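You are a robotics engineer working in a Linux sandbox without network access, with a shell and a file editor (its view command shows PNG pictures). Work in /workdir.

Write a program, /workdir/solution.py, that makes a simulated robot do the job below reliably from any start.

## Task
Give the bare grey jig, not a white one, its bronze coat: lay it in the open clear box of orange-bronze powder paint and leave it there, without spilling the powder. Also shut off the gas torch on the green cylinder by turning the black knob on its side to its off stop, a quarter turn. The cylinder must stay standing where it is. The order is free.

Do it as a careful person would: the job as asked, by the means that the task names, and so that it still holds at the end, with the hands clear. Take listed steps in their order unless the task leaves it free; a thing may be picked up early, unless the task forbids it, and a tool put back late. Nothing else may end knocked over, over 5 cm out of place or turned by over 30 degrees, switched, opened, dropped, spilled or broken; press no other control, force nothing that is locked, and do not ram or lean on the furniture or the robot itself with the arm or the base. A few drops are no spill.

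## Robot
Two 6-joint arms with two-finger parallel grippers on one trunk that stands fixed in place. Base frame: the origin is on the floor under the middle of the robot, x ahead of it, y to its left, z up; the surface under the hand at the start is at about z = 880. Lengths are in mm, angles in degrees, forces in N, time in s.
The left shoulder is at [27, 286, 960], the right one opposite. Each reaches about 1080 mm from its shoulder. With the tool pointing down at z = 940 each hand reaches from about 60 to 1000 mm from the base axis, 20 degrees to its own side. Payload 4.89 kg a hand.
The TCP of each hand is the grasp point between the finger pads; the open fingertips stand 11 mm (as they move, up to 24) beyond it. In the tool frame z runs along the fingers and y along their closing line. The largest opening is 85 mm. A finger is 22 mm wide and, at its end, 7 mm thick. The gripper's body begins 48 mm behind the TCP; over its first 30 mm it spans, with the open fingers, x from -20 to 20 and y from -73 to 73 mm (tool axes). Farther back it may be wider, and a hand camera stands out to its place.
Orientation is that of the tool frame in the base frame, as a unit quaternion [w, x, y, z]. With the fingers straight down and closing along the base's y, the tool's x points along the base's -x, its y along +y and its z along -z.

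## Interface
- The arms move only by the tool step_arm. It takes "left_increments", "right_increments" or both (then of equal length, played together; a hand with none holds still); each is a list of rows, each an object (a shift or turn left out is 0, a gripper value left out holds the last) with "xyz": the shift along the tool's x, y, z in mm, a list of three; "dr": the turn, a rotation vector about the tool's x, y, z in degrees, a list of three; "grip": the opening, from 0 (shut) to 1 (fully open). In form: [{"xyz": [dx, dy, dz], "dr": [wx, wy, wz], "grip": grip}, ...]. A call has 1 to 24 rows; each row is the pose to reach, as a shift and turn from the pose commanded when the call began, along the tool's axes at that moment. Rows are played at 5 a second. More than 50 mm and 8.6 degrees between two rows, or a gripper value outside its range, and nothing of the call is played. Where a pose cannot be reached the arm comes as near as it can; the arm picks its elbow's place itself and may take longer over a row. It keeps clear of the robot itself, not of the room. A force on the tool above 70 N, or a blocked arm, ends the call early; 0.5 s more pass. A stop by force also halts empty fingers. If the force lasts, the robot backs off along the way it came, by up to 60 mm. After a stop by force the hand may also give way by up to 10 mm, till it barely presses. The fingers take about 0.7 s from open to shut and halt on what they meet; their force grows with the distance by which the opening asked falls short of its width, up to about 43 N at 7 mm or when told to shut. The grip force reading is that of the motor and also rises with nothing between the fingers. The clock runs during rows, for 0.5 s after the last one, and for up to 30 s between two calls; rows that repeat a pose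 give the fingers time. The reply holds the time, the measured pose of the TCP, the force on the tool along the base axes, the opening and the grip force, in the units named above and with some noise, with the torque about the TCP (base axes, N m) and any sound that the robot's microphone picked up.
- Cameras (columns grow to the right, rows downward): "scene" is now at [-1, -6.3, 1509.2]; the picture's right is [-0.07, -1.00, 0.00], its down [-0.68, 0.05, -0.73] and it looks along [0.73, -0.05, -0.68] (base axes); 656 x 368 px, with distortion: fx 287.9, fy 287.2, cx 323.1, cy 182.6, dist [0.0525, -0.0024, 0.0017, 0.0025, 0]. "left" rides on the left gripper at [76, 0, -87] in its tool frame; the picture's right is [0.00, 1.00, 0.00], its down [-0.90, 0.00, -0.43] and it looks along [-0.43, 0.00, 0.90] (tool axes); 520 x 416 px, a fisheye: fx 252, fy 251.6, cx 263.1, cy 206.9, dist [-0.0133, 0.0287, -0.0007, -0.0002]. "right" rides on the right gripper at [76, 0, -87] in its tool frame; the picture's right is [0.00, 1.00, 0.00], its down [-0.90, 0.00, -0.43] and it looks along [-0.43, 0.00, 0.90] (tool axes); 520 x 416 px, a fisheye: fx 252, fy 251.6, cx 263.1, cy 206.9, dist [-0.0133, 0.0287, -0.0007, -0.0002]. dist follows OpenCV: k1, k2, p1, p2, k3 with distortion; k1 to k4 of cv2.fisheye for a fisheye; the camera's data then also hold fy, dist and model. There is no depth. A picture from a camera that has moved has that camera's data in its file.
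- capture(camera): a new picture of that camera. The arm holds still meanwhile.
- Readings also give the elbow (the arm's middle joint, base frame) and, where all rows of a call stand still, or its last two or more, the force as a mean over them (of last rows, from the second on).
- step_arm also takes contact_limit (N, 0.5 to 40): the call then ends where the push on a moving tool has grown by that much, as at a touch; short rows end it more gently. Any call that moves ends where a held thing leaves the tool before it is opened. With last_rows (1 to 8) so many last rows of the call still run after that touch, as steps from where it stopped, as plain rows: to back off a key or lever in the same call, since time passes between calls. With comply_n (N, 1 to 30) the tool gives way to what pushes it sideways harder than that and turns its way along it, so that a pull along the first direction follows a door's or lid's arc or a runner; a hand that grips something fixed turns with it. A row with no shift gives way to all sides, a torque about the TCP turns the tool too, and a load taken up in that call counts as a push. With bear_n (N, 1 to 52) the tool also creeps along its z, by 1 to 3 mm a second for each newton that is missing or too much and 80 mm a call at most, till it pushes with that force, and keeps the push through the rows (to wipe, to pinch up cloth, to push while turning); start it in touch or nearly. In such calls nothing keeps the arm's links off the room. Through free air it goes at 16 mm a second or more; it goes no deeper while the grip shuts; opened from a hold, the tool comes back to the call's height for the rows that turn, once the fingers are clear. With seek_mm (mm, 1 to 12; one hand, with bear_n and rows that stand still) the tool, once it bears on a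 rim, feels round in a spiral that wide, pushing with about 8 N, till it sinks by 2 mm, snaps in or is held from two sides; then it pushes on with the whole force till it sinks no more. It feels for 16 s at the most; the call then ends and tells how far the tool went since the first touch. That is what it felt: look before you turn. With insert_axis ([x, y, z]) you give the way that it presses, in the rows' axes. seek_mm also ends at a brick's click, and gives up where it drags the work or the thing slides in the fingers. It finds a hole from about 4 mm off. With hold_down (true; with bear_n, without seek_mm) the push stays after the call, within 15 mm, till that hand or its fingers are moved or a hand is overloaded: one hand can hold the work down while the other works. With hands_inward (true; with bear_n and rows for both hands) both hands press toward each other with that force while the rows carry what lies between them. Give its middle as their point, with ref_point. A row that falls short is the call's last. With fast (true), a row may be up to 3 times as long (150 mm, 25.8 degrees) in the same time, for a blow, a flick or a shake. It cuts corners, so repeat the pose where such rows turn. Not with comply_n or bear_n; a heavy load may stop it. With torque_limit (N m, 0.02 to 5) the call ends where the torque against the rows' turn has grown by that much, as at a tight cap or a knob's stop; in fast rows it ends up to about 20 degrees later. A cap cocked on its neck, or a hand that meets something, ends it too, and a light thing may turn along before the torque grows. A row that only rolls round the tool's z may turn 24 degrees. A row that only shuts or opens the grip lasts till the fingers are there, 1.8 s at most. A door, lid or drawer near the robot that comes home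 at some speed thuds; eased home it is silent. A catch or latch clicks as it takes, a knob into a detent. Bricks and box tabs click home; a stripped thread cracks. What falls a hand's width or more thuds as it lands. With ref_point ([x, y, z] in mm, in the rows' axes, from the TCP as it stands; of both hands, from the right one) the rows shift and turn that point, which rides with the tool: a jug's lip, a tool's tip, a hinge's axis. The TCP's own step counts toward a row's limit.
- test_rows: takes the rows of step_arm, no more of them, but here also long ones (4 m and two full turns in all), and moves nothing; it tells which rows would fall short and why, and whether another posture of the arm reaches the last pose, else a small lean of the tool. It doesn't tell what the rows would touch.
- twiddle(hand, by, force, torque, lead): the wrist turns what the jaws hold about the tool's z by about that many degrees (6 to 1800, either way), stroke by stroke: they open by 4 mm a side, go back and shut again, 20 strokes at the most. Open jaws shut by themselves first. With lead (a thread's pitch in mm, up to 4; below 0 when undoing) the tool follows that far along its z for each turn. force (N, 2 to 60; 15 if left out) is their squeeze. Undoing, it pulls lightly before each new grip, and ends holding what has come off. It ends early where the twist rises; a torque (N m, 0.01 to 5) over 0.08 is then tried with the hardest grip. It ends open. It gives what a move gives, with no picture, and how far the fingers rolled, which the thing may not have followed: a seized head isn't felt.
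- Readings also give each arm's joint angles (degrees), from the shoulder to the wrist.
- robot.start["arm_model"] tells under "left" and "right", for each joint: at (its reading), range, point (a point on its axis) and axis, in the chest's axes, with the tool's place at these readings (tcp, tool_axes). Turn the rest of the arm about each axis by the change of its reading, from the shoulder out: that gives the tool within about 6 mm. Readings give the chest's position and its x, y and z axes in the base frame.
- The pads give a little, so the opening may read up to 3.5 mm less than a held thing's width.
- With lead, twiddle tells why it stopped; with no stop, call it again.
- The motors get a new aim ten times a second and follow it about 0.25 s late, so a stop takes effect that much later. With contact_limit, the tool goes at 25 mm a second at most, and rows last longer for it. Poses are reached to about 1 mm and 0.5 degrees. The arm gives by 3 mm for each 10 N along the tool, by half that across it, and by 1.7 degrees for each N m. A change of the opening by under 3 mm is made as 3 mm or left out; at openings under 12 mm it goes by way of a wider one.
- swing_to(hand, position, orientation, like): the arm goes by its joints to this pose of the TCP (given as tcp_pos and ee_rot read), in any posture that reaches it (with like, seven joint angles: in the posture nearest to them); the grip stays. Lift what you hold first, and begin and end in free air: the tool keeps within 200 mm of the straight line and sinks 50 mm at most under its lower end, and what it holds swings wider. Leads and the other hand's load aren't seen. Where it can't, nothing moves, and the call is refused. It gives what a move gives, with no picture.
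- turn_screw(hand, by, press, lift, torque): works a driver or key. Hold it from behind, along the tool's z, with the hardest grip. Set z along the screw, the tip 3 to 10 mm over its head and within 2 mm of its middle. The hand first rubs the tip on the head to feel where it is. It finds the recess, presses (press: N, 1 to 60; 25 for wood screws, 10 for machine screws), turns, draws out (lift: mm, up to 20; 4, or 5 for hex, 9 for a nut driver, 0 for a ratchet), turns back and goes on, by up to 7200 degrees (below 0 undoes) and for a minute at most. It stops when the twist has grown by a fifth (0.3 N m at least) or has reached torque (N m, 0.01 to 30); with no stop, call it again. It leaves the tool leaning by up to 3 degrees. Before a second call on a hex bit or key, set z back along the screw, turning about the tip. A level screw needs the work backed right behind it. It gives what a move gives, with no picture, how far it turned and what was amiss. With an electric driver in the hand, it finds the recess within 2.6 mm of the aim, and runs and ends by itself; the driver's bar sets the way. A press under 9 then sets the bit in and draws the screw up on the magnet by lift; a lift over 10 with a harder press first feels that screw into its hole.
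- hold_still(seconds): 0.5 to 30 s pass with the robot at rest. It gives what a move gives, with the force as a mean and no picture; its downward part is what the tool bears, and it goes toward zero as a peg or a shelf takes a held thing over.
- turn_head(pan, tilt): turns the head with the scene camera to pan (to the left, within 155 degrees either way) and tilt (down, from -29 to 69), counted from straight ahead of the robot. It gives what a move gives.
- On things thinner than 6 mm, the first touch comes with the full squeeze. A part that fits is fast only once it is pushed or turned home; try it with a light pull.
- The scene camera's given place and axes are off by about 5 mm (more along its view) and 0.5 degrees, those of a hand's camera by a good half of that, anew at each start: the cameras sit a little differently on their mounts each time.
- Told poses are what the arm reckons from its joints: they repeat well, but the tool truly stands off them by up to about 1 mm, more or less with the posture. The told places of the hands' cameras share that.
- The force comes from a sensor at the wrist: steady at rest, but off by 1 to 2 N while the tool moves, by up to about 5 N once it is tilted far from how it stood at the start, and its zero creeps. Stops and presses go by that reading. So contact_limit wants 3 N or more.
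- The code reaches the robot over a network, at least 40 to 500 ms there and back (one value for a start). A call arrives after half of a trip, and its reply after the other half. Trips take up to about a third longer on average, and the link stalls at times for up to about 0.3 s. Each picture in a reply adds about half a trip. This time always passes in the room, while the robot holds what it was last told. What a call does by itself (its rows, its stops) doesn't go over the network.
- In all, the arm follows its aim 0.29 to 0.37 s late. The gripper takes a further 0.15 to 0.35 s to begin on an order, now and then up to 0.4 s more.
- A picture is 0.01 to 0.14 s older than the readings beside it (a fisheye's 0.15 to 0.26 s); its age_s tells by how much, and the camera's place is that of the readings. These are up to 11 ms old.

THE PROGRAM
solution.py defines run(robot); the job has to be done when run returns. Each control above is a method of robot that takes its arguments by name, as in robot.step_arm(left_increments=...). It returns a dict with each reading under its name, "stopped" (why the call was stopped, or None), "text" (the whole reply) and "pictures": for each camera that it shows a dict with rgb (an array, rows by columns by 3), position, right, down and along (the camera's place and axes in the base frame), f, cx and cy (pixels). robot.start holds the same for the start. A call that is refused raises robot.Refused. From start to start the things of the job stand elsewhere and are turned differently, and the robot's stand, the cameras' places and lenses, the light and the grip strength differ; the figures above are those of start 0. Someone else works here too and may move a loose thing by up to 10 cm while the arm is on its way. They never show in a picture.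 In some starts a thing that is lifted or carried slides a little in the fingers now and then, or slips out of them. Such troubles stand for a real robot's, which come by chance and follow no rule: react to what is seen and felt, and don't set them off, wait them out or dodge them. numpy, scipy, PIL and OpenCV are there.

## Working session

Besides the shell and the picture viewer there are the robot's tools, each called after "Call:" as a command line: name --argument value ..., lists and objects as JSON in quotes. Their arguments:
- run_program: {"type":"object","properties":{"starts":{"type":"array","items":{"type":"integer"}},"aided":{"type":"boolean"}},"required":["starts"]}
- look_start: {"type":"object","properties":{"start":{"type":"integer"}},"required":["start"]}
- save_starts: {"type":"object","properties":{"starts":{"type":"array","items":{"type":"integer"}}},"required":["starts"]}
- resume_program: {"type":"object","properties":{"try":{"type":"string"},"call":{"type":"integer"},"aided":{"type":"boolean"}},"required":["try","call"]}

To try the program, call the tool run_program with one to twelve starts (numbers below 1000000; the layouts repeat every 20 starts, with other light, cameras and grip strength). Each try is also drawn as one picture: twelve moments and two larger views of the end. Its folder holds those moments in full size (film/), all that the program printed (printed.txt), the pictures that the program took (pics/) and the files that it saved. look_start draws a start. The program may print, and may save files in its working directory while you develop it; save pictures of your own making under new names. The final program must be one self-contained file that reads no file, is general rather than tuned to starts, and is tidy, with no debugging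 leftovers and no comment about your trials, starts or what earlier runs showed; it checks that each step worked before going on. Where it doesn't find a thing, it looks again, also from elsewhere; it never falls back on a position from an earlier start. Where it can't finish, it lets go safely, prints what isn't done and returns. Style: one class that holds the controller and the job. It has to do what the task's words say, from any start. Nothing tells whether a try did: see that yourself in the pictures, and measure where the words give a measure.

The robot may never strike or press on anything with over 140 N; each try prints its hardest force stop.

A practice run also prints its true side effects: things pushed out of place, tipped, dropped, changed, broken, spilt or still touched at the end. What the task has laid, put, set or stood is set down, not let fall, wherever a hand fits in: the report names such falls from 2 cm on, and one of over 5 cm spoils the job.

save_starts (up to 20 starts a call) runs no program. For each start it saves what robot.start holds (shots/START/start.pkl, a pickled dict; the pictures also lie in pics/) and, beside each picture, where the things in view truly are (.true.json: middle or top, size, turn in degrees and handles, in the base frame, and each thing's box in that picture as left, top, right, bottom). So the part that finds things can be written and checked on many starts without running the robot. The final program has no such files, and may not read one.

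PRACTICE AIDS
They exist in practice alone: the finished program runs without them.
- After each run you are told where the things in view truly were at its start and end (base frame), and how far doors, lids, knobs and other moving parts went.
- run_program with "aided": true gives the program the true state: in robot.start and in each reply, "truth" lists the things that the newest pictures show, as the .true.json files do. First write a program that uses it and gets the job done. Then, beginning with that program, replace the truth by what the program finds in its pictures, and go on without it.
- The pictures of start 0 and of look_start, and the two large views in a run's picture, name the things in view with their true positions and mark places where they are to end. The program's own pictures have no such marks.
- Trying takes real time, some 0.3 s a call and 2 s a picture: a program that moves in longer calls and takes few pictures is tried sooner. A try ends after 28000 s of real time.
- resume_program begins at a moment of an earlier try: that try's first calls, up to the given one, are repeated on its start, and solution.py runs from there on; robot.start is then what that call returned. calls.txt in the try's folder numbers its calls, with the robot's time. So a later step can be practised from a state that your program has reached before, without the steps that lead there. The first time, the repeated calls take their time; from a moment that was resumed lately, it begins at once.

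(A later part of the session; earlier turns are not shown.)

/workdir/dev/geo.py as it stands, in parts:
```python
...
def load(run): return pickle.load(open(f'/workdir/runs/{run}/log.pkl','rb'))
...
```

```bash
cd /workdir; cat src/p7_coat.py src/p6_knob.py src/dbg.py
```

```text
    # ---- Coating the jig ----

    def coat_jig(self):
        box, last_seen = self.find_box(), None
        for _ in range(8):
            jig = self.find_jig(last_seen)
            if jig is None:
                if self.jig_lies_in(box):
                    return
                raise RuntimeError('the bare jig was not found')
            last_seen = jig.place
            try:
                if not self.pick_jig(jig):
                    continue
                if not self.lay_jig(box):
                    last_seen = self.set_jig_down()
                    box = self.find_box()
                    continue
            except RuntimeError:
                if not self.holding or self.grips_jig():
                    raise
                print('The jig slipped out of the fingers; looking for it.')
                self.holding = False
                last_seen = self.pose()[0]
                if gap(last_seen, box.place) > 120:
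                    continue
            if self.jig_lies_in(box):
                return
        raise RuntimeError('the jig could not be brought to the box')

    def look_down_on(self, place, height):
        """A hand picture of a place on the table, slanting from the robot's side, fingers open."""
        short = 60 - 0.1 * height
        yaw = max((0, -30, 30, -60, 60), key=lambda turn: min(self.clearance(place - short * heading(turn), turn), 40))
        self.travel(self.kept_off(at_height(place - short * heading(yaw), self.table + height)), yaw)
        if self.opening() < FULL_OPENING - 2:
            self.set_opening(FULL_OPENING)
        return self.look()

    def find_box(self):
        """Finds the powder from the head and measures the box from above with the hand."""
        for view in self.head_views():
            rough = self.spot_box(view, (350, -500), (1000, 550), 3.0, least=0.25)
            box = rough and self.box_near(self.look_down_on(rough.place, 150), rough.place)
            if box:
                return box
        for y in (100, 300, -100):
            rough = self.spot_box(self.look_down_on(np.array([600.0, y, 0]), 300), (400, y - 250), (950, y + 250), 2.0, 0.4)
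            box = rough and self.box_near(self.look_down_on(rough.place, 150), rough.place)
            if box:
                return box
        raise RuntimeError('the box of bronze powder was not found')

    def jig_lies_in(self, box):
        """Looks into the box, if need be twice, for the jig's grey head."""
        for height in (110, 170):
            view = self.look_down_on(box.place, height)
            seen = self.box_near(view, box.place)
            if seen and self.grey_in_powder(view, seen) >= 15:
                return True
        return False

    def find_jig(self, last_seen):
        """Searches where the jig was last seen, then the whole table, and checks each find from close by."""
        searches = [] if last_seen is None else [(last_seen, 140, last_seen - 150, last_seen + 150)]
        for x, y in ((530, 110), (530, -120), (530, 330), (390, 0), (390, 250), (390, -220), (660, 200)):
            searches.append((np.array([x, y, 0.0]), 180, *WORK_AREA))
        rejected = []
        for place, height, low, high in searches:
            view = self.look_down_on(place, height)
            fits = [self.fit_jig(view, spot, 16, 1.0) for spot in self.jig_candidates(view, low, high)]
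            for fit in sorted(fits, key=lambda fit: fit.whiteness - fit.score):
                if fit.head < 0.45 or fit.hook < 0.25 or fit.whiteness > 0.35:
                    continue
                if any(gap(fit.place, other) < 20 for other in rejected):
                    continue
                jig = self.fit_jig(self.look_down_on(fit.place, 80), fit.place, 25, 0.6)
                if jig.whiteness < 0.18 and jig.head > 0.5 and jig.score > (0.9 if jig.spread < 42 else 1.15):
                    return jig
                rejected.append(fit.place)
        return None

    def pick_jig(self, jig):
        """Takes the jig by the widest part of its head, after a last look; tells whether it is held."""
        self.set_opening(36)
        for _ in range(4):
            yaw = max(self.reachable_yaws(jig.yaw, 180), key=lambda turn: (
                10 * min(self.clearance(jig.place, turn), 30) - abs(turn) - abs(turn - self.yaw()) / 4))
            if self.clearance(jig.place, yaw) < 5:
                raise RuntimeError('the jig lies too close to the cylinder')
            self.travel(at_height(jig.place, self.table + TIP_REACH + 40), yaw)
            aimed, jig = jig, self.fit_jig(self.look(), jig.place, 25, 0.6)
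            if jig.score < 0.65:
                return False
            if gap(jig.place, aimed.place) < 6 and abs(wrap(jig.yaw - aimed.yaw)) < 12:
                break
        else:
            return False
        yaw += wrap(jig.yaw - yaw, 180)
        middle = jig.place + about_z(jig.yaw) @ [-1.5, -2.0 * np.sign(jig.roll), 0]
        self.move((at_height(middle, self.table + TIP_REACH + 22), downward(yaw)))
        touch = self.feel_down(self.table + TIP_REACH - 7, force=4)
        if touch < 3:
            self.move_to_height(self.pose()[0][2] + 1.7)
            self.set_opening(0)
            self.holding = self.grips_jig()
        if not self.holding:
            self.set_opening(36)
        self.nose = 1 if abs(wrap(jig.yaw - yaw)) < 90 else -1
        self.taken_from = at_height(middle, self.carry_z()), yaw
        self.move_to_height(self.taken_from[0][2], step=10)
        return self.holding

    def carry_z(self):
        """The TCP's height for carrying: the jig just clears the box's rim, so it cannot fall far."""
        return self.table + TIP_REACH + CARRY_HEIGHT

    @staticmethod
    def reachable_yaws(yaw, spacing):
        return [turn for turn in yaw + np.arange(-360, 361, spacing) if YAW_RANGE[0] <= turn <= YAW_RANGE[1]]

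    def grips_jig(self):
        self.call('hold_still', seconds=0.5)
        return 4 < self.opening() < 24

    def poses_over(self, box):
        """The poses to see the box from and to centre the held jig in it, with the hand off the cylinder."""
        reach = -JIG_MIDDLE * self.nose
        outline = np.vstack([lattice([-27, 27], [-8, 8], [0]).reshape(-1, 3),
                             lattice([reach - 11, reach + 11], [-20, 20], [0]).reshape(-1, 3)])

        def places(yaw):
            return [at_height(box.place + ahead * heading(yaw), self.carry_z()) for ahead in (20, reach)]

        def room(yaw):
            return min(self.clearance(place, yaw) for place in places(yaw))

        def merit(yaw):
            margin = (POWDER_HALF - abs(outline @ about_z(yaw - box.yaw).T)[:, :2]).min()
            return 3 * min(room(yaw), 20) + 2 * margin - (abs(yaw) + abs(yaw - self.yaw()) / 2) / 30
        best = max(self.reachable_yaws(box.yaw, 10), key=merit)
        if room(best) < 5:
            raise RuntimeError('the box stands too close to the cylinder')
        return [(place, best) for place in places(best)]

    def lay_jig(self, box):
        """Carries the jig low to the box, which it measures anew, and lets go of it in the powder."""
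        for _ in range(4):
            self.travel(*self.poses_over(box)[0], step=25)
            if not self.grips_jig():
                raise RuntimeError('the jig is no longer in the fingers')
            seen = self.box_near(self.look(), box.place)
            if seen is None:
                return False
            settled = gap(seen.place, box.place) < 8 and abs(wrap(seen.yaw - box.yaw, 180)) < 10
            box.place, box.yaw = seen.place, seen.yaw
            if not settled:
                continue
            self.travel(*self.poses_over(box)[1], step=15)
            if self.feel_down(self.table + TIP_REACH + 2, force=3) < POWDER_HEIGHT + 2:
                self.set_opening(max(22, self.opening() + 7))
                self.holding = False
                self.move_to_height(self.carry_z() + 15, step=10)
                return True
            self.move_to_height(self.carry_z(), step=10)
        return False

    def set_jig_down(self):
        """Lays the held jig back on the table where it was taken from, and returns that place."""
        self.travel(*self.taken_from, step=25)
        self.feel_down(self.table + TIP_REACH - 5, force=4)
        self.set_opening(36)
        self.holding = False
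        self.move_to_height(self.carry_z(), step=10)
        return self.pose()[0]


def run(robot):
    Job(robot).run()
    # ---- Shutting off the torch ----

    def shut_off_torch(self):
        self.find_torch()
        self.face_knob()
        for attempt in range(3):
            self.aim_at_knob()
            if self.grip_knob():
                at_stop = self.turn_knob(free_turn=80 if attempt == 0 else 0)
                self.let_go_of_knob()
                if at_stop and not self.flame_shows(self.look()):
                    return
            else:
                self.let_go_of_knob()
        raise RuntimeError('the knob was not felt at its stop with the flame out')

    def find_torch(self):
        """Finds the cylinder from the head, then measures the torch from two sides with the hand."""
        self.set_opening(FULL_OPENING)
        for headings in ((20, -40), (5, -25), (30, -15)):
            places = (self.spot_cylinder(view) for view in self.head_views())
            self.cylinder = next((place for place in places if place is not None), None)
            if self.cylinder is None:
                raise RuntimeError('the green cylinder was not found')
            centre = at_height(self.cylinder, self.table + 186)
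            self.travel(centre - 260 * heading(headings[0]), headings[0])
            views = []
            for yaw in headings:
                halfway = (self.yaw() + yaw) / 2
                self.move(*[(centre - 115 * heading(turn), downward(turn, 60)) for turn in (halfway, yaw)])
                views.append(self.look())
            self.move((centre - 260 * heading(headings[1]) + 50 * UP, downward(headings[1])))
            torch = self.fit_torch(views, self.cylinder)
            if torch.score > 0.68:
                self.torch, self.side_view = torch, views[0]
                self.cylinder, self.table = torch.foot, torch.foot[2]
                return
        raise RuntimeError('the torch could not be made out')

    def knob_pose(self, distance, roll=0.0):
        """The level hand on the knob's axis, with the TCP that far in front of the knob's middle."""
        return self.torch.knob + distance * heading(self.torch.azimuth), level(self.torch.azimuth + 180, roll)

    def before_knob(self):
        """The pose, above and well off the knob, where the arm changes its posture."""
        place, axes = self.knob_pose(130)
        return place + [-60, 0, 100], axes

    def face_knob(self):
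        """Swings the arm into the posture in which the hand points level at the knob."""
        for shift, yaw in (((-170, 250, 320), -60), ((-250, 300, 320), -30), ((-220, 200, 380), 0), ((-300, 350, 280), -75)):
            self.travel(self.torch.foot + shift, yaw)
            try:
                return self.swing(*self.before_knob(), posture=[15, 35, 0, 60, 10, -31, 0])
            except self.robot.Refused:
                continue
        raise RuntimeError('the arm cannot face the knob')

    def aim_at_knob(self):
        """Measures the knob again from in front, with the camera on either side of the axis and above it."""
        views = [self.side_view]
        for roll in (-90, 90, 0):
            self.move(self.knob_pose(70), self.knob_pose(70, roll)) if roll == 90 else self.move(self.knob_pose(70, roll))
            views.append(self.look())
        for view in views:
            self.apply_mount(view)
        torch = self.refine_torch(views, self.torch.foot, self.torch.azimuth)
        if torch.score < 0.45:
            raise RuntimeError('the torch is not where it was measured')
        self.torch = torch

    def grip_knob(self):
        """Closes the fingers on the knob's rim; tells whether they hold something of its size."""
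        self.set_opening(44)
        self.move(self.knob_pose(45))
        if self.follow([self.knob_pose(20.5)], step=5, contact_limit=5):
            return False
        self.move(self.knob_pose(20.5))
        self.set_opening(23)
        return 24 < self.opening() < 30

    def roll_hand(self, angle, step, **limit):
        """Rolls the hand clockwise as it faces the knob; tells whether the torque limit ended the roll."""
        rows = [{'dr': [0, 0, float(turn)]} for turn in np.arange(step, angle + step / 2, step)]
        return bool(self.call('step_arm', left_increments=rows, **limit)['stopped'])

    def turn_knob(self, free_turn):
        """Turns the held knob toward off, the last part slowly; tells whether its stop was felt."""
        start = self.pose()[1]
        if free_turn:
            self.roll_hand(free_turn, 5, torque_limit=0.25)
        for _ in range(8):
            stopped = self.roll_hand(33, 1.5, torque_limit=0.06)
            turned = Rotation.from_matrix(start.T @ self.pose()[1]).as_rotvec(degrees=True)[2]
            if stopped and turned >= free_turn:
                self.roll_hand(2.5, 2.5)
                return True
            if turned > 95:
                break
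        return False

    def let_go_of_knob(self):
        self.set_opening(42)
        self.move((self.knob_pose(70)[0], self.pose()[1]), step=15)
        self.move(self.knob_pose(70))
        self.set_opening(FULL_OPENING)

    def leave_knob(self):
        """Backs off the knob and swings the arm back into the posture with the fingers down."""
        if gap(self.pose()[0], self.torch.knob) < 60:
            self.let_go_of_knob()
        self.move(self.before_knob())
        for place in ((500, 150, 270), (450, 250, 300), (400, 350, 340)):
            try:
                return self.swing(place + self.table * UP, downward(), posture=[15, 0, 0, 85, 80, 90, 15])
            except self.robot.Refused:
                continue
        raise RuntimeError('the arm cannot leave the posture for the knob')



import pickle as _pk, traceback as _tb
def run(robot):
    out = open('trace.txt', 'w'); pics = []
    def fmt(v):
        if isinstance(v, SimpleNamespace):
            return 'view' if hasattr(v, 'rgb') else '{' + ' '.join(f'{k}={fmt(x)}' for k, x in vars(v).items() if k != 'corner') + '}'
        if isinstance(v, np.ndarray): return str(v.round(1).tolist()) if v.size < 7 else f'arr{v.shape}'
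        if isinstance(v, (float, np.floating)): return f'{v:.2f}'
        if isinstance(v, (list, tuple)): return '(' + ','.join(fmt(x) for x in v) + ')'
        return str(v)[:200]
    job = Job(robot); count = [0]
    def trace(name, args=True):
        f = getattr(job, name)
        def g(*a, **k):
            try: r = f(*a, **k)
            except Exception as e:
                print(count[0], name, 'RAISED', repr(e)[:300], file=out, flush=True); raise
            print(count[0], f"t{job.readings.get('t')}", f'p{len(pics)}', name, fmt(a) if args else '', '->', fmt(r), 'w', job.opening(), file=out, flush=True)
            return r
        setattr(job, name, g)
    for n in 'spot_cylinder fit_torch refine_torch flame_shows grip_knob turn_knob spot_box grey_in_powder fit_jig find_jig pick_jig lay_jig set_jig_down swing jig_lies_in find_box'.split(): trace(n, False)
    for n in 'feel_down roll_hand travel'.split(): trace(n)
    call = job.call
    def c(control, **k):
        r = call(control, **k); count[0] += 1
        if r.get('stopped'): print(count[0], 'STOPPED', r['stopped'][:160], file=out, flush=True)
        if 'short' in r.get('text', '') or 'reach' in r.get('text', ''): print(count[0], 'TEXT', [l[:300] for l in r['text'].split('\n') if 'short' in l or 'reach' in l], job.pose()[0], job.readings['left_joint angles'], file=out, flush=True)
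        snd = [l for l in r.get('text', '').split('\n') if 'sound' in l or 'heard' in l]
        if snd: print(count[0], 'SOUND', snd, file=out, flush=True)
        return r
    job.call = c
    mv = job.make_view
    def m(picture, opening=None):
        count[0] += 1; v = mv(picture, opening)
        pics.append(dict(pic=picture, opening=opening, pose=job.pose(), mounts=list(job.mounts), table=job.table)); return v
    job.make_view = m
    try: job.run()
    finally:
        if job.mounts: print('mounts', np.round(job.mounts, 2)[:, 0].tolist(), fmt(job.mount_offset()), file=out, flush=True)
        _pk.dump(pics, open('views.pkl', 'wb'))
```

```bash
cd /workdir; cat src/p2_views.py src/p3_torch.py src/p4_box.py src/p5_jig.py
```

```text
    # ---- Pictures ----

    def make_view(self, picture, opening=None):
        """A picture with its camera model and the pixels that show the room; opening is the hand's."""
        view = SimpleNamespace(
            rgb=picture['rgb'].astype(np.float32), position=np.array(picture['position'], float),
            axes=np.array([picture['right'], picture['down'], picture['along']], float),
            focal=np.array([picture['f'], picture['fy']]), centre=np.array([picture['cx'], picture['cy']]),
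            dist=picture['dist'], fisheye=picture['model'] == 'fisheye')
        view.log = np.log(view.rgb + 8)
        rows, columns = np.indices(view.rgb.shape[:2])
        view.seen = np.zeros(rows.shape, np.float32)
        view.seen[2:-2, 2:-2] = 1
        if opening is not None:
            mounted = SimpleNamespace(**{**vars(view), 'position': CAMERA_PLACE, 'axes': CAMERA_AXES})
            if opening > FULL_OPENING - 2:
                self.measure_mount(mounted)
            view.told_position = view.position
            self.apply_mount(view)
            mounted.position = CAMERA_PLACE + self.mount_offset()
            view.seen[silhouette(mounted, self.gripper_parts(opening))[0] > 0] = 0
            view.seen[np.hypot(columns - view.centre[0], rows - view.centre[1]) > view.focal[0]] = 0
        return view

    @staticmethod
    def gripper_parts(opening):
        """Convex hulls of the gripper's body and fingers, in the tool frame."""
        tip = 14 if opening > FULL_OPENING - 5 else TIP_REACH + 2
        half = opening / 2
        parts = [lattice([-39, 39], [-40, 40], [-75, -66]).reshape(-1, 3)]
        pad = lattice([-13, 13], [half - 2, half + 15], [tip - 45, tip]).reshape(-1, 3)
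        link = np.vstack([lattice([-21, 21], [half - 2, half + 31], [tip - 60, tip - 40]).reshape(-1, 3),
                          lattice([-21, 21], [5, 60], [-80]).reshape(-1, 3)])
        return parts + [part * [1, side, 1] for part in (pad, link) for side in (-1, 1)]

    def measure_mount(self, view):
        """Measures how far the hand camera sits off its told place, from the edges of the open pads."""
        half = FULL_OPENING / 2
        edges = (((10.9, half + 0.8, 10.9), (10.9, half + 5, 10.9), (1, 0, 1), 8),
                 ((7, half, 11), (-7, half, 11), (0, -1, 0), 14),
                 ((-11, half, 5), (-11, half, -23), (0, -1, 0), 24))
        points, normals = [], []
        for start, end, outward, count in edges:
            for mirror in ([1, 1, 1], [1, -1, 1]):
                line = np.linspace(start, end, count) * mirror
                pixels = project(view, line)
                normal = np.gradient(pixels, axis=0)[:, ::-1] * [1, -1]
                side = ((project(view, line + np.multiply(outward, mirror)) - pixels) * normal).sum(1)
                points.append(line)
                normals.append(normal * (np.sign(side) / np.linalg.norm(normal, axis=1))[:, None])
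        points, normals = np.vstack(points), np.vstack(normals)
        grey = view.rgb.mean(2)
        offsets = lattice(*[np.arange(-8, 9)] * 3).reshape(-1, 3)
        scores = edge_contrast(np.log(grey + 8), project(view, points - offsets[:, None]), normals, 1.5).mean(1)
        offset = offsets[scores.argmax()]
        for reach in (2.5, 2.0, 1.5):
            found, clear = find_edges(grey, project(view, points - offset), normals, reach)

            def misfit(trial):
                return np.r_[((project(view, points - trial) - found) * normals).sum(1) * clear, trial / 20]
            offset = least_squares(misfit, offset, loss='soft_l1', f_scale=0.3).x
        self.mounts.append(np.r_[scores.max(), offset])

    def mount_offset(self):
        """The hand camera's offset in the tool frame, from the clearest measurements."""
        mounts = np.array(self.mounts)
        return np.median(mounts[mounts[:, 0] >= mounts[:, 0].max() - 0.08, 1:], axis=0)

    def apply_mount(self, view):
        view.position = view.told_position + view.axes.T @ CAMERA_AXES @ self.mount_offset()

    # ---- Seeing the torch ----

    @staticmethod
    def torch_parts(whole=True):
        """Convex parts of the torch in its own frame; without whole, those round about its axis."""
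        parts = [lathe([(47.8, 60), (47.8, 133), (46, 141), (41, 149), (32, 156), (12, 161)]),
                 lathe([(11.3, 160), (11.3, 167)]),
                 lathe([(14.4, 166), (14.4, 181)]),
                 lathe([(13.5, 181), (14.7, 197), (14, 205), (10.8, 215), (8, 226)])]
        if whole:
            parts += [lathe([(12, 17), (13, 19), (13, 26.5), (11.5, 28.5)], (0, 0, KNOB[2]), axis=0),
                      lathe([(6, 0), (6, 18)], (0, 0, KNOB[2]), axis=0),
                      lathe([(5.5, 183), (6.5, 210), (5.5, 222)], (-13.4, 7.7, 0)),
                      lathe([(4.2, 226), (4.2, 243)]),
                      np.vstack([lathe([(5, 243)]), lathe([(5.5, 283)], (-28, -10, 0))])]
        return parts

    def torch_rim(self, view, foot, azimuth, whole=True):
        """Points, in the torch's frame, of its dark outline that this view can see, with their normals."""
        axes = about_z(azimuth)
        mask, points, normals = silhouette(view, [part @ axes.T + foot for part in self.torch_parts(whole)])
        pixels = project(view, points)
        points = (points - foot) @ axes
        keep = sample(mask.astype(np.float32), pixels + 2 * normals) < 0.1
        keep &= sample(view.seen, pixels + 3 * normals) > 0.9
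        keep &= (points[:, 2] > 134) & (points[:, 2] < 275)
        return points[keep], normals[keep]

    def torch_contrast(self, views, feet, azimuth, whole=True, reach=2.0):
        """How well the torch's outline shows in the views, for each of several places of its foot."""
        scores = []
        for view in views:
            points, normals = self.torch_rim(view, feet.mean(0), azimuth, whole)
            pixels = project(view, points @ about_z(azimuth).T + feet[:, None])
            scores.append(edge_contrast(view.log[..., 2], pixels, normals, reach))
        scores = np.hstack(scores)
        return scores.sum(1) / max(scores.shape[1], 60)

    def refine_torch(self, views, foot, azimuth):
        """Fits the torch's foot and the knob's azimuth to the edges in the views."""
        pose = np.r_[foot, azimuth]
        for reach in (4.0, 3.0, 2.0, 2.0):
            matches = []
            for view in views:
                points, normals = self.torch_rim(view, pose[:3], pose[3])
                pixels = project(view, points @ about_z(pose[3]).T + pose[:3])
                found, clear = find_edges(view.rgb[..., 2], pixels, normals, reach)
                trust = clear * np.where((points[:, 2] > 164) & (points[:, 2] < 228), 1.0, 0.4)
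                matches.append((view, points, normals * trust[:, None], found))

            def misfit(trial):
                axes = about_z(trial[3])
                errors = [((project(view, points @ axes.T + trial[:3]) - found) * normals).sum(1)
                          for view, points, normals, found in matches]
                return np.concatenate([*errors, (trial - pose) / 5])
            pose = least_squares(misfit, pose, loss='soft_l1', f_scale=0.5).x
        return SimpleNamespace(foot=pose[:3], azimuth=pose[3], knob=pose[:3] + about_z(pose[3]) @ KNOB,
                               score=self.torch_contrast(views, pose[None, :3], pose[3])[0])

    def fit_torch(self, views, guess):
        """Searches round a rough place of the cylinder's foot, and over all azimuths of the knob."""
        for view in views:
            self.apply_mount(view)
        feet = guess + lattice(*[np.arange(-44, 45, 2)] * 2, [-3, 0, 3]).reshape(-1, 3)
        foot = feet[self.torch_contrast(views, feet, 0, whole=False, reach=3.0).argmax()]
        feet = foot + lattice(*[np.arange(-3, 4, 1.5)] * 3).reshape(-1, 3)
        azimuths = np.arange(0, 360, 8)
        scores = np.array([self.torch_contrast(views, feet, azimuth) for azimuth in azimuths])
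        turn, place = np.unravel_index(scores.argmax(), scores.shape)
        return self.refine_torch(views, feet[place], azimuths[turn])

    def flame_shows(self, view):
        """Whether the air beyond the nozzle is bluer than the air beside it."""
        blue = cv2.GaussianBlur(view.log[..., 2] - view.log[..., 0], (0, 0), 1.2)
        left, middle, right = (sample(blue, project(view, (FLAME + [0, side, 0]) @ about_z(self.torch.azimuth).T
                                                    + self.torch.foot)) for side in (-16, 0, 16))
        return np.median(middle - (left + right) / 2) > 0.1

    # ---- Seeing the cylinder and the box ----

    @staticmethod
    def top_view(view, low, high, z, pitch):
        """The view laid onto a level rectangle: its places, log colours and where it is seen."""
        places = lattice(np.arange(low[0], high[0], pitch), np.arange(low[1], high[1], pitch), [z])[:, :, 0]
        pixels = project(view, places).astype(np.float32)
        colours = cv2.remap(view.log, pixels, None, cv2.INTER_LINEAR, borderMode=cv2.BORDER_REPLICATE)
        return places, colours, cv2.remap(view.seen, pixels, None, cv2.INTER_LINEAR) > 0.99

    @staticmethod
    def tints(view):
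        """Log red/green, green/blue and brightness, each against the middle value of the picture."""
        red, green, blue = np.moveaxis(cv2.GaussianBlur(view.log, (0, 0), 0.7), -1, 0)
        usable = (view.seen > 0) & (view.rgb.max(2) < 250)
        return [tint - np.median(tint[usable]) for tint in (red - green, green - blue, green)]

    def spot_cylinder(self, view):
        """The place on the table that best explains a green label of the cylinder's size, or None."""
        warm, yellow, _ = self.tints(view)
        green = np.clip(np.minimum(-warm, yellow) / 0.3, 0, 1) * view.seen
        feet = lattice(np.arange(350, 1050, 5), np.arange(-650, 650, 5), [self.table]).reshape(-1, 3)
        front = (view.position - feet) * [1, 1, 0]
        front /= np.linalg.norm(front, axis=1, keepdims=True) + 1e-9
        side = np.cross(UP, front)

        def greenness(spots):
            return np.mean([sample(green, project(view, feet + a * front + b * side + h * UP))
                            for a, b, h in spots], axis=0)
        label = [(a, b, h) for a, b in ((48, 0), (43, 20), (43, -20), (29, 38), (29, -38)) for h in (68, 96, 125)]
        around = [(0, b, h) for b in (-62, 62) for h in (68, 96, 125)]
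        around += [(48, b, h) for b in (-15, 15) for h in (48, 144)]
        scores = greenness(label) - greenness(around)
        return feet[scores.argmax()] if scores.max() > 0.4 else None

    def powder_map(self, view):
        """From 0 to 1 for each pixel: how much it has the colour of the bronze powder."""
        warm, yellow, light = self.tints(view)
        misfit = ((warm - 0.19) / 0.11) ** 4 + ((yellow - 0.22) / 0.15) ** 4 + (np.minimum(light, 0) / 0.5) ** 4
        return (1 / (1 + misfit)).astype(np.float32)

    def spot_box(self, view, low, high, pitch, least):
        """The powder-coloured rectangle of the box's size within the given bounds, or None."""
        reach = int(70 / pitch)
        places, _, seen = self.top_view(view, np.subtract(low[:2], 70), np.add(high[:2], 70),
                                        self.table + POWDER_HEIGHT, pitch)
        seen = seen.astype(np.float32)
        powder = sample(self.powder_map(view), project(view, places)) * seen
        offsets = lattice(*[np.arange(-reach, reach + 1) * pitch] * 2)
        best = None
        for yaw in np.arange(-90, 90, 3):
            outside = (abs(offsets @ about_z(yaw)[:2, :2]) - POWDER_HALF).max(-1)
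            means = []
            for zone in (outside < 0, (outside >= 0) & (outside < 12)):
                zone = (zone / zone.sum()).astype(np.float32)
                total, share = (cv2.matchTemplate(image, zone, cv2.TM_CCORR) for image in (powder, seen))
                means.append(total / np.maximum(share, 0.55))
            _, score, _, (column, row) = cv2.minMaxLoc(means[0] - means[1])
            if best is None or score > best.score:
                best = SimpleNamespace(place=places[row + reach, column + reach], yaw=float(yaw), score=score)
        return best if best.score > least else None

    def box_near(self, view, place):
        """The box as a hand picture shows it round the place where it is expected, or None."""
        return self.spot_box(view, place - 140, place + 140, 1.5, least=0.55)

    def grey_in_powder(self, view, box):
        """The area, in square mm, that is grey metal within the powder."""
        spots = lattice(*[np.arange(5 - half, half - 4) for half in POWDER_HALF], [0]).reshape(-1, 3)
        pixels = project(view, spots @ about_z(box.yaw).T + box.place)
        warm, yellow, _ = self.tints(view)
        tint = sample(warm + yellow, pixels)[sample(view.seen, pixels) > 0.99]
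        return int((tint < np.median(tint) - 0.25).sum()) if len(tint) else 0

    # ---- Seeing the jig ----

    @staticmethod
    def jig_parts(yaw, roll):
        """Head, hook and eye of a jig that lies with its nose along yaw, about its widest section."""
        head = np.vstack([lathe([(1, -22)], (0, 0, -0.5), axis=0), lathe([(1, 0)], axis=0) * [1, 4.8, 5.8],
                          [[9.5, 0, 7.2]]])
        bend = np.radians(np.arange(0, 181, 20))
        hook = np.vstack([[[-24, 0, -0.5]], np.c_[-37.5 - 6.7 * np.sin(bend), 0 * bend, 6.2 - 6.7 * np.cos(bend)],
                          [[-30, 0, 12.3]]])
        eye = np.array([[-1.7, 0, 7.0], [-1.7, 0, 10.0]])
        axes = Rotation.from_euler('xyz', [roll, -7, yaw], degrees=True).as_matrix()
        return [part @ axes.T for part in (head, hook, eye)]

    def jig_maps(self, view, low, high, pitch):
        """A top view of what marks a jig on the table: a bluish or dark head and a thin dark hook."""
        places, colours, seen = self.top_view(view, low, high, self.table + JIG_HEIGHT, pitch)
        tint = colours[..., 2] - colours[..., 0]
        plain = seen & (colours.max(2) < np.log(245))
        if plain.any():
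            tint = np.where(plain, tint - np.median(tint[plain]), 0)
        levels = np.clip(128 + 400 * cv2.GaussianBlur(tint, (0, 0), 0.6 / pitch), 0, 255).astype(np.uint8)
        blue = (levels.astype(np.float32) - cv2.medianBlur(levels, int(36 / pitch) | 1)) / 400
        light = cv2.GaussianBlur(colours.mean(2), (0, 0), 0.4 / pitch)
        thin, thick = (cv2.morphologyEx(light, cv2.MORPH_BLACKHAT, cv2.getStructuringElement(
            cv2.MORPH_ELLIPSE, (int(size / pitch) | 1,) * 2)) for size in (5, 15))
        metal = np.maximum(blue / 0.1, np.minimum((thick - 0.08) / 0.3, 1 + blue / 0.03))
        return SimpleNamespace(places=places, light=light, metal=np.clip(metal, -0.3, 1) * seen,
                               dark=np.clip(thin / 0.2, 0, 1) * seen)

    def jig_zones(self, yaw, roll, slant, pitch):
        """Where a top view shows the head, its surroundings, the dark parts and their surroundings."""
        reach = int(JIG_REACH / pitch)
        head, hook, eye = (np.round(((part[:, :2] + part[:, 2:] * slant)[:, ::-1] / pitch + reach) * 16).astype(np.int32)
                           for part in self.jig_parts(yaw, roll))
        body, wire = np.zeros((2, 2 * reach + 1, 2 * reach + 1), np.uint8)
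        cv2.fillConvexPoly(body, cv2.convexHull(head), 1, shift=4)
        cv2.polylines(wire, [hook, eye], False, 1, shift=4)
        off_body, off_wire = (cv2.distanceTransform(1 - mask, cv2.DIST_L2, 3) * pitch for mask in (body, wire))
        zones = (body & (off_wire > 1.5), (off_body > 0) & (off_body < 6),
                 wire, (off_wire > 1.8) & (off_wire < 5) & (off_body > 1))
        return [(zone / zone.sum()).astype(np.float32) for zone in zones]

    def fit_jig(self, view, near, leeway, pitch):
        """The jig's pose that best explains the view near a place, and how much it looks like the bare jig."""
        near = at_height(near, self.table + JIG_HEIGHT)
        maps = self.jig_maps(view, near - leeway - JIG_REACH, near + leeway + JIG_REACH, pitch)
        slant = (near - view.position)[:2] / (view.position[2] - near[2])

        def match(yaw, roll):
            body, round_body, wire, round_wire = self.jig_zones(yaw, roll, slant, pitch)
            heads = cv2.matchTemplate(maps.metal, body - round_body, cv2.TM_CCORR)
            hooks = cv2.matchTemplate(maps.dark, wire - round_wire, cv2.TM_CCORR)
            _, score, _, (column, row) = cv2.minMaxLoc(heads + 0.6 * hooks)
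            return SimpleNamespace(yaw=wrap(yaw), roll=roll, score=score, head=heads[row, column],
                                   hook=hooks[row, column], corner=(row, column))
        rough = [match(yaw, roll) for yaw in range(0, 360, 12) for roll in (0, 84, -84)]
        rough.sort(key=lambda fit: -fit.score)
        jig = max((match(fit.yaw + turn, fit.roll) for fit in rough[:4] for turn in range(-6, 7, 2)),
                  key=lambda fit: fit.score)

        body, round_body = (np.argwhere(zone) + jig.corner for zone in self.jig_zones(jig.yaw, jig.roll, slant, pitch)[:2])
        jig.place = maps.places[tuple(np.add(jig.corner, int(JIG_REACH / pitch)))]
        table_light = (np.median(maps.light[tuple(round_body.T)]) + np.median(view.log.mean(2)[view.seen > 0])) / 2
        jig.whiteness = np.median(maps.light[tuple(body.T)]) - table_light
        _, pieces = cv2.connectedComponents((np.maximum(maps.metal, maps.dark) > 0.6).astype(np.uint8))
        joined = maps.places[np.isin(pieces, pieces[tuple(body.T)]) & (pieces > 0)]
        middle = jig.place + JIG_MIDDLE * heading(jig.yaw)
        jig.spread = np.linalg.norm(joined - middle, axis=1).max(initial=0)
        return jig

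    def jig_candidates(self, view, low, high, count=10):
        """Places within the bounds where a small grey thing lies alone on the table, likeliest first."""
        pitch = 1.5
        maps = self.jig_maps(view, np.subtract(low[:2], 25), np.add(high[:2], 25), pitch)
        spots = cv2.GaussianBlur(maps.metal, (0, 0), 3.5 / pitch) - 1.5 * cv2.GaussianBlur(abs(maps.metal), (0, 0), 16 / pitch)
        rows, columns = np.nonzero((spots == maximum_filter(spots, int(30 / pitch))) & (spots > 0.05))
        order = np.argsort(-spots[rows, columns])[:count]
        return maps.places[rows[order], columns[order]]
```

```bash
cd /workdir; ls runs; cat dev/tr.sh; cat dev/h.py; for d in runs/010_*; do echo == $d; sh dev/tr.sh $d | cut -c1-200 | tail -30; done | head -200
```

```text
002_start0
003_start0
004_start0
004_start13
004_start2
005_start1
005_start10
005_start12
005_start17
005_start18
005_start3
005_start4
005_start7
005_start8
005_start9
006_start0
006_start5
007_start0
008_start0
009_start101
009_start104
009_start105
009_start106
009_start109
009_start111
009_start112
009_start113
009_start114
009_start116
010_start112
010_start116
010_start121
010_start122
010_start123
010_start127
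010_start128
010_start134
011_start127
# brief trace of the jig part
sed -n '/find_box/,$p' $1/trace.txt | grep -v 'travel\|release_pose\|as much as was asked' | awk '{ if ($4=="fit_jig") { if (last!="" && $1!=n) print last; last=$0; n=$1 } else { if (last!="" && $4!="find_jig") print last; last=""; print } }' | sed 's/ -> / /; s/place=//; s/, 88[45]\.[0-9]\]/]/; s/, 89[56]\.[0-9]\]/]/; s/whiteness/wh/; s/ t[0-9.]* / /' | cut -c1-150
import sys,glob,time; sys.path.insert(0,'/workdir/dev')
from geo import runs, load, first_truth, mont
import types
def build(parts):
    src=open('/workdir/src/p0_head.py').read()+'class Job:\n'+''.join(open(f'/workdir/src/{p}').read() for p in parts)
    ns={}; exec(compile(src,'sol','exec'),ns); return ns
NS=build([f.split('/')[-1] for f in sorted(glob.glob('/workdir/src/p[2-5]*.py'))]); globals().update({k:v for k,v in NS.items() if k[0]!='_'})
np.set_printoptions(precision=2,suppress=True,linewidth=170)
def job():
    j=Job.__new__(Job); j.mounts=[]; j.table=880.; return j
def views(j,L,tags): return [j.make_view(l['pic'],l['r']['left_gripper_width'] if l['cam']=='left' else None) for l in L if l['tag'] in tags]
def gam(rgb,g=.7): return (255*(np.clip(rgb,0,255)/255)**g).astype(np.uint8)
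import pickle
def rv(run):
    P=pickle.load(open(glob.glob(f'/workdir/runs/{run}')[-1]+'/views.pkl','rb')); return P
def mv(P,i):
    p=P[i-1]; j=job(); j.mounts=list(p['mounts']); j.table=p['table']
    if p['opening'] is not None: j.measure_mount=lambda v:None
    return j,j.make_view(p['pic'],p['opening'])
== runs/010_start112
55 p9 find_box  {[566.5, 39.0] yaw=0.00 score=0.86} w 85.3
58 p10 fit_jig  {yaw=174.00 roll=0 score=0.54 head=0.54 hook=-0.00 [552.0, -6.5] wh=0.22 spread=39.91} w 85.3
61 p11 find_jig  {yaw=122.00 roll=-84 score=1.41 head=0.86 hook=0.92 [466.7, 207.8] wh=-0.27 spread=27.82} w 85.3
65 p12 fit_jig  {yaw=118.00 roll=-84 score=1.31 head=0.79 hook=0.87 [469.5, 208.2] wh=-0.37 spread=26.49} w 36.4
67 p12 feel_down (896.08) -0.08 w 36.4
71 p12 pick_jig  True w 17.6
75 p13 spot_box  {[563.5, 39.0] yaw=0.00 score=0.91} w 17.6
77 p13 feel_down (905.08) 5.62 w 17.6
79 p13 lay_jig  True w 25.2
83 p14 spot_box  {[568.0, 39.0] yaw=0.00 score=0.77} w 85.3
83 p14 grey_in_powder  178 w 85.3
83 p14 jig_lies_in  True w 85.3
mounts [0.86, 0.76, 0.56, 0.64, 0.75, 0.77, 0.69, 0.68, 0.81, 0.76] [-3.9, -0.4, 3.8]
== runs/010_start116
55 p9 find_box  {[835.0, 79.5] yaw=81.00 score=0.88} w 85.3
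58 p10 fit_jig  {yaw=-88.00 roll=84 score=0.63 head=0.34 hook=0.48 [716.5, 202.5] wh=0.24 spread=43.31} w 85.3
61 p11 find_jig  {yaw=104.00 roll=0 score=1.14 head=0.64 hook=0.84 [599.7, 359.5] wh=-0.14 spread=29.74} w 85.3
65 p12 fit_jig  {yaw=104.00 roll=0 score=1.33 head=0.76 hook=0.95 [599.5, 359.3] wh=-0.48 spread=30.73} w 35.6
67 p12 feel_down (896.95) -0.65 w 35.6
71 p12 pick_jig  True w 9.7
75 p13 spot_box  {[835.0, 79.5] yaw=81.00 score=0.91} w 9.7
77 p13 feel_down (905.95) 6.45 w 9.7
79 p13 lay_jig  True w 21.9
83 p14 spot_box  {[836.5, 78.0] yaw=81.00 score=0.80} w 84.8
83 p14 grey_in_powder  97 w 84.8
83 p14 jig_lies_in  True w 84.8
mounts [0.94, 0.82, 0.57, 0.59, 0.8, 0.8, 0.65, 0.76, 0.85, 0.58] [-2.7, -1.3, 2.5]
== runs/010_start121
55 p9 find_box  {[827.5, 25.5] yaw=39.00 score=0.86} w 85.2
58 p10 fit_jig  {yaw=-94.00 roll=0 score=0.37 head=0.31 hook=0.10 [308.0, 39.5] wh=-0.20 spread=27.28} w 85.2
61 p11 find_jig  {yaw=172.00 roll=84 score=1.26 head=0.75 hook=0.85 [458.8, 174.9] wh=-0.16 spread=24.21} w 85.2
65 p12 fit_jig  {yaw=172.00 roll=84 score=1.18 head=0.65 hook=0.88 [459.2, 174.7] wh=-0.20 spread=25.25} w 36.0
67 p12 feel_down (896.16) -0.26 w 36.0
71 p12 pick_jig  True w 17.5
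75 p13 spot_box  {[827.5, 25.5] yaw=39.00 score=0.88} w 17.5
77 p13 feel_down (905.16) 6.24 w 17.5
79 p13 lay_jig  True w 24.5
83 p14 spot_box  {[829.0, 25.5] yaw=39.00 score=0.80} w 85.2
83 p14 grey_in_powder  77 w 85.2
83 p14 jig_lies_in  True w 85.2
mounts [0.93, 0.9, 0.67, 0.61, 0.76, 0.78, 0.81, 0.84, 0.9, 0.86] [-0.2, 1.6, -7.2]
== runs/010_start122
55 p9 find_box  {[811.0, 108.0] yaw=81.00 score=0.84} w 85.2
58 p10 fit_jig  {yaw=86.00 roll=0 score=0.53 head=0.49 hook=0.08 [313.5, 126.0] wh=-0.28 spread=36.03} w 85.2
61 p11 find_jig  {yaw=-34.00 roll=0 score=1.35 head=0.81 hook=0.90 [491.8, 155.9] wh=-0.08 spread=31.08} w 85.2
65 p12 fit_jig  {yaw=-34.00 roll=0 score=1.35 head=0.76 hook=0.98 [491.6, 155.7] wh=-0.17 spread=30.48} w 36.4
67 p12 feel_down (897.62) -1.22 w 36.4
71 p12 pick_jig  True w 9.6
75 p13 spot_box  {[809.5, 109.5] yaw=81.00 score=0.87} w 9.6
77 p13 feel_down (906.62) 6.78 w 9.6
79 p13 lay_jig  True w 21.6
83 p14 spot_box  {[814.0, 108.0] yaw=81.00 score=0.74} w 85.2
83 p14 grey_in_powder  345 w 85.2
83 p14 jig_lies_in  True w 85.2
mounts [0.94, 0.92, 0.59, 0.64, 0.79, 0.79, 0.75, 0.8, 0.91, 0.88] [1.7, 3.7, -1.1]
== runs/010_start123
55 p9 find_box  {[820.0, 115.5] yaw=75.00 score=0.85} w 85.1
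58 p10 fit_jig  {yaw=-138.00 roll=0 score=0.71 head=0.21 hook=0.83 [310.0, 34.0] wh=-0.19 spread=30.42} w 85.1
61 p11 find_jig  {yaw=-110.00 roll=0 score=1.29 head=0.73 hook=0.93 [543.6, 6.1] wh=-0.24 spread=29.83} w 85.1
65 p12 fit_jig  {yaw=-110.00 roll=0 score=1.21 head=0.67 hook=0.89 [544.0, 7.1] wh=-0.32 spread=20.60} w 35.9
67 p12 feel_down (896.58) -0.28 w 35.9
71 p12 pick_jig  True w 9.6
76 p13 spot_box  {[818.5, 118.5] yaw=75.00 score=0.92} w 9.6
78 p13 feel_down (905.58) 5.82 w 9.6
80 p13 lay_jig  True w 21.8
84 p14 spot_box  {[823.0, 115.5] yaw=78.00 score=0.71} w 85.1
84 p14 grey_in_powder  348 w 85.1
84 p14 jig_lies_in  True w 85.1
mounts [0.97, 0.9, 0.57, 0.66, 0.8, 0.8, 0.83, 0.82, 0.94, 0.89] [-1.5, 2.8, 2.7]
== runs/010_start127
55 p9 find_box  {[803.5, 85.5] yaw=-84.00 score=0.84} w 85.2
58 p10 fit_jig  {yaw=110.00 roll=84 score=0.56 head=0.38 hook=0.29 [719.0, 197.0] wh=0.19 spread=64.93} w 85.2
61 p11 find_jig  {yaw=126.00 roll=-84 score=1.40 head=0.87 hook=0.89 [450.7, -50.9] wh=-0.32 spread=24.93} w 85.2
65 p12 fit_jig  {yaw=124.00 roll=-84 score=1.30 head=0.77 hook=0.88 [451.7, -49.9] wh=-0.33 spread=23.94} w 36.4
67 p12 feel_down (896.38) -0.28 w 36.4
71 p12 pick_jig  True w 17.6
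76 p13 spot_box  {[859.0, 88.5] yaw=-72.00 score=0.89} w 9.6
80 p14 spot_box  {[865.0, 94.5] yaw=-75.00 score=0.90} w 9.6
84 p15 spot_box  {[865.0, 93.0] yaw=-75.00 score=0.88} w 9.6
86 p15 feel_down (905.38) 11.32 w 9.6
88 p15 lay_jig  True w 22.0
92 p16 spot_box  {[866.5, 93.0] yaw=-75.00 score=0.77} w 84.8
92 p16 grey_in_powder  101 w 84.8
92 p16 jig_lies_in  True w 84.8
mounts [0.94, 0.91, 0.61, 0.61, 0.8, 0.78, 0.8, 0.77, 0.93, 0.76] [0.1, -1.3, 2.2]
== runs/010_start128
55 p9 find_box  {[833.5, 141.0] yaw=57.00 score=0.88} w 84.8
58 p10 fit_jig  {yaw=-76.00 roll=0 score=0.39 head=0.39 hook=-0.00 [320.0, 106.5] wh=-0.37 spread=32.00} w 84.8
61 p11 find_jig  {yaw=-78.00 roll=0 score=1.20 head=0.71 hook=0.82 [593.9, -110.8] wh=-0.17 spread=27.46} w 84.8
65 p12 fit_jig  {yaw=-78.00 roll=0 score=1.22 head=0.64 hook=0.97 [593.7, -111.6] wh=-0.13 spread=29.95} w 36.1
67 p12 feel_down (896.77) -0.27 w 36.1
71 p12 pick_jig  True w 9.5
76 p13 spot_box  {[833.5, 142.5] yaw=57.00 score=0.87} w 9.5
78 p13 feel_down (905.77) 5.13 w 9.5
80 p13 lay_jig  True w 22.1
84 p14 spot_box  {[836.5, 139.5] yaw=57.00 score=0.78} w 85.1
84 p14 grey_in_powder  256 w 85.1
84 p14 jig_lies_in  True w 85.1
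mounts [0.97, 0.86, 0.58, 0.64, 0.79, 0.78, 0.88, 0.86, 0.89, 0.92] [-2.5, 1.3, -1.1]
== runs/010_start134
55 p9 find_box  {[839.5, 109.5] yaw=0.00 score=0.89} w 84.7
58 p10 fit_jig  {yaw=-86.00 roll=84 score=0.37 head=0.31 hook=0.10 [654.5, -381.0] wh=-0.10 spread=28.14} w 84.7
61 p11 find_jig  {yaw=140.00 roll=0 score=1.39 head=0.84 hook=0.91 [596.8, 74.4] wh=-0.39 spread=31.37} w 84.7
65 p12 fit_jig  {yaw=140.00 roll=0 score=1.25 head=0.67 hook=0.96 [596.6, 74.2] wh=-0.37 spread=30.71} w 36.3
67 p12 feel_down (896.75) -0.85 w 36.3
71 p12 pick_jig  True w 9.7
75 p13 spot_box  {[838.0, 109.5] yaw=0.00 score=0.90} w 9.7
77 p13 feel_down (905.75) 4.95 w 9.7
79 p13 lay_jig  True w 22.0
83 p14 spot_box  {[841.0, 108.0] yaw=0.00 score=0.80} w 85.1
83 p14 grey_in_powder  89 w 85.1
83 p14 jig_lies_in  True w 85.1
mounts [0.97, 0.86, 0.62, 0.62, 0.8, 0.79, 0.63, 0.81, 0.9, 0.86] [1.7, 1.2, -1.3]
```

```bash
cd /workdir; ls; ls shots | head -50; python - <<'E'
import json,glob
for s in range(20):
    fs=glob.glob(f'shots/{s}/pics/*scene.true.json') or glob.glob(f'shots/{s}/**/*scene*.true.json',recursive=True)
    if not fs: print(s,'none'); continue
    t=json.load(open(fs[0]))
    if s==0: print(json.dumps(t)[:2500])
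E
```

```text
dev
pics
runs
shots
solution.py
src
start0
tr.py
0
1
10
11
12
13
14
15
16
17
18
19
2
3
4
5
6
7
8
9
{"time_s": 0.0, "things": [{"name": "bare jig", "centre": [439.0, 129.0, 883.0], "size": [54.0, 10.0, 20.0], "yaw": 63.0, "tilt": 84, "foot_top_z": [875.0, 892.0], "box": [252, 239, 271, 250]}, {"name": "bronze powder box", "centre": [833.0, 0.0, 896.0], "size": [98.0, 73.0, 32.0], "yaw": -81.0, "tilt": 0, "foot_top_z": [880.0, 912.0], "box": [292, 135, 323, 157]}, {"name": "gas valve knob", "centre": [761.0, -132.0, 1076.0], "handles": [[760.0, -131.0, 1076.0]], "moves": "turns", "axis": [-0.26, 0.97, 0.0], "pivot": [762.0, -137.0, 1076.0], "now": 90.0, "shut_open": [0.0, 180.0], "box": [347, 104, 353, 114]}, {"name": "locking forceps", "centre": [694.0, 142.0, 886.0], "size": [182.0, 31.0, 5.0], "yaw": -76.0, "tilt": 3, "foot_top_z": [879.0, 893.0], "box": [236, 167, 292, 187]}]}
```

```bash
cd /workdir; ls runs/010_start127 runs/010_start127/film; cat runs/010_start127/printed.txt
```

```text
runs/010_start127:
calls.txt
film
film.png
pics
printed.txt
solution.py
trace.txt
views.pkl

runs/010_start127/film:
00_0s.png
01_21s.png
02_31s.png
03_54s.png
04_74s.png
05_87s.png
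06_108s.png
07_116s.png
08_141s.png
09_167s.png
10_188s.png
11_211s.png
Done: shutting off the torch.
Done: laying the bare jig in the bronze powder.
```

```bash
cd /workdir; python - <<'E'
import json,glob
for s in range(20):
    T={}
    for f in glob.glob(f'shots/{s}/pics/*.true.json'):
        for t in json.load(open(f))['things']:
            T[(t['name'],tuple(t['centre']))]=t
    print(s,' | '.join(f"{t['name'][:12]} {[int(x) for x in t['centre'][:2]]} y{t.get('yaw')} t{t.get('tilt')}" for t in T.values()))
E
```

```text
0 bare jig [439, 129] y63.0 t84 | bronze powde [833, 0] y-81.0 t0 | gas valve kn [761, -132] yNone tNone | locking forc [694, 142] y-76.0 t3
1 bare jig [479, 175] y173.0 t84 | bronze powde [828, 25] y39.0 t0 | gas valve kn [761, -132] yNone tNone | igniter butt [762, -169] yNone tNone | gas torch [769, -162] y-75.0 t0 | locking forc [694, 142] y-76.0 t3 | forceps ring [706, 163] yNone tNone | bronze powde [665, -230] y-70.0 t0 | propane cyli [766, -154] y-75.0 t0
2 bare jig [476, 166] y-34.0 t7 | bronze powde [809, 109] y83.0 t0 | gas valve kn [761, -82] yNone tNone | igniter butt [762, -119] yNone tNone | gas torch [769, -112] y-75.0 t0
3 bare jig [549, 23] y-110.0 t7 | bronze powde [818, 118] y76.0 t0 | gas valve kn [761, -32] yNone tNone | igniter butt [762, -69] yNone tNone | gas torch [769, -62] y-75.0 t0 | bronze powde [665, -130] y-70.0 t0
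4 bare jig [356, 37] y-104.0 t84 | bronze powde [759, 201] y-4.0 t0 | gas valve kn [711, -32] yNone tNone | igniter butt [712, -69] yNone tNone | gas torch [719, -62] y-75.0 t0 | bronze powde [615, -130] y-70.0 t0 | propane cyli [716, -54] y-75.0 t0 | locking forc [644, 242] y-76.0 t3 | forceps ring [656, 263] yNone tNone | teaspoon [585, -320] y-82.0 t0 | jig [632, -300] y-85.0 t84 | jig [663, -298] y-89.0 t84 | jig tray [670, -335] y-86.0 t0
5 bare jig [455, 169] y-45.0 t7 | bronze powde [822, 189] y-118.0 t0 | gas torch [769, -62] y-75.0 t0
6 bare jig [455, -82] y-106.0 t7 | bronze powde [829, -4] y17.0 t0 | gas valve kn [761, -132] yNone tNone | locking forc [694, 142] y-76.0 t3 | forceps ring [706, 164] yNone tNone | gas torch [769, -162] y-75.0 t0 | jig [732, 36] y-76.0 t3
7 bare jig [460, -67] y122.0 t84 | bronze powde [802, 85] y-84.0 t0 | gas valve kn [761, -32] yNone tNone | gas torch [769, -62] y-75.0 t0 | teaspoon [635, -320] y-82.0 t0 | bronze powde [665, -130] y-70.0 t0 | jig [682, -300] y-85.0 t84 | jig [713, -298] y-89.0 t84 | propane cyli [766, -54] y-75.0 t0 | jig [689, -367] y-81.0 t84 | jig tray [720, -335] y-86.0 t0 | jig [719, -365] y-87.0 t84
8 bare jig [589, -92] y-77.0 t7 | bronze powde [833, 143] y58.0 t0 | gas valve kn [761, -82] yNone tNone | igniter butt [762, -119] yNone tNone
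9 bare jig [501, -59] y-55.0 t84 | bronze powde [652, 58] y-158.0 t0 | gas valve kn [811, -32] yNone tNone | igniter butt [812, -69] yNone tNone | gas torch [819, -62] y-75.0 t0 | teaspoon [685, -320] y-82.0 t0 | jig [732, -301] y-85.0 t84 | bronze powde [715, -130] y-70.0 t0 | jig [763, -298] y-89.0 t84 | jig [739, -367] y-81.0 t84 | jig tray [770, -335] y-86.0 t0 | jig [769, -365] y-87.0 t84 | propane cyli [816, -54] y-75.0 t0
10 bare jig [526, 10] y-9.0 t84 | bronze powde [780, 67] y164.0 t0 | gas valve kn [711, -82] yNone tNone | igniter butt [712, -119] yNone tNone | gas torch [719, -112] y-75.0 t0 | locking forc [644, 192] y-76.0 t3 | forceps ring [656, 213] yNone tNone | jig [682, 86] y-76.0 t3
11 bare jig [504, 88] y9.0 t7 | bronze powde [548, -10] y-166.0 t0 | gas valve kn [711, -132] yNone tNone | igniter butt [712, -169] yNone tNone | gas torch [719, -162] y-75.0 t0 | propane cyli [716, -154] y-75.0 t0 | bronze powde [615, -230] y-70.0 t0
12 bare jig [475, 189] y118.0 t84 | bronze powde [565, 38] y0.0 t0 | gas valve kn [711, -32] yNone tNone | igniter butt [712, -69] yNone tNone | gas torch [719, -62] y-75.0 t0
13 bare jig [563, -222] y-55.0 t7 | bronze powde [822, 49] y-100.0 t0 | gas valve kn [761, -132] yNone tNone | igniter butt [762, -169] yNone tNone
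14 bare jig [610, 63] y140.0 t7 | bronze powde [839, 109] y-180.0 t0 | gas valve kn [761, -32] yNone tNone | gas torch [769, -62] y-75.0 t0
15 bare jig [402, 76] y-19.0 t7 | bronze powde [835, 163] y106.0 t0 | gas valve kn [761, -32] yNone tNone | gas torch [769, -62] y-75.0 t0
16 bare jig [603, 342] y105.0 t7 | bronze powde [834, 79] y-98.0 t0 | gas valve kn [761, -32] yNone tNone | gas torch [769, -62] y-75.0 t0 | locking forc [694, 242] y-76.0 t3 | forceps ring [706, 263] yNone tNone
17 bare jig [585, 165] y49.0 t84 | bronze powde [867, 148] y82.0 t0 | gas valve kn [811, -32] yNone tNone
18 bare jig [538, -5] y94.0 t84 | bronze powde [852, 20] y-91.0 t0 | gas valve kn [761, -82] yNone tNone | gas torch [769, -112] y-75.0 t0 | bronze powde [665, -180] y-70.0 t0 | propane cyli [766, -104] y-75.0 t0
19 bare jig [422, -103] y-175.0 t7 | bronze powde [802, -14] y-83.0 t0 | gas valve kn [761, -132] yNone tNone
```

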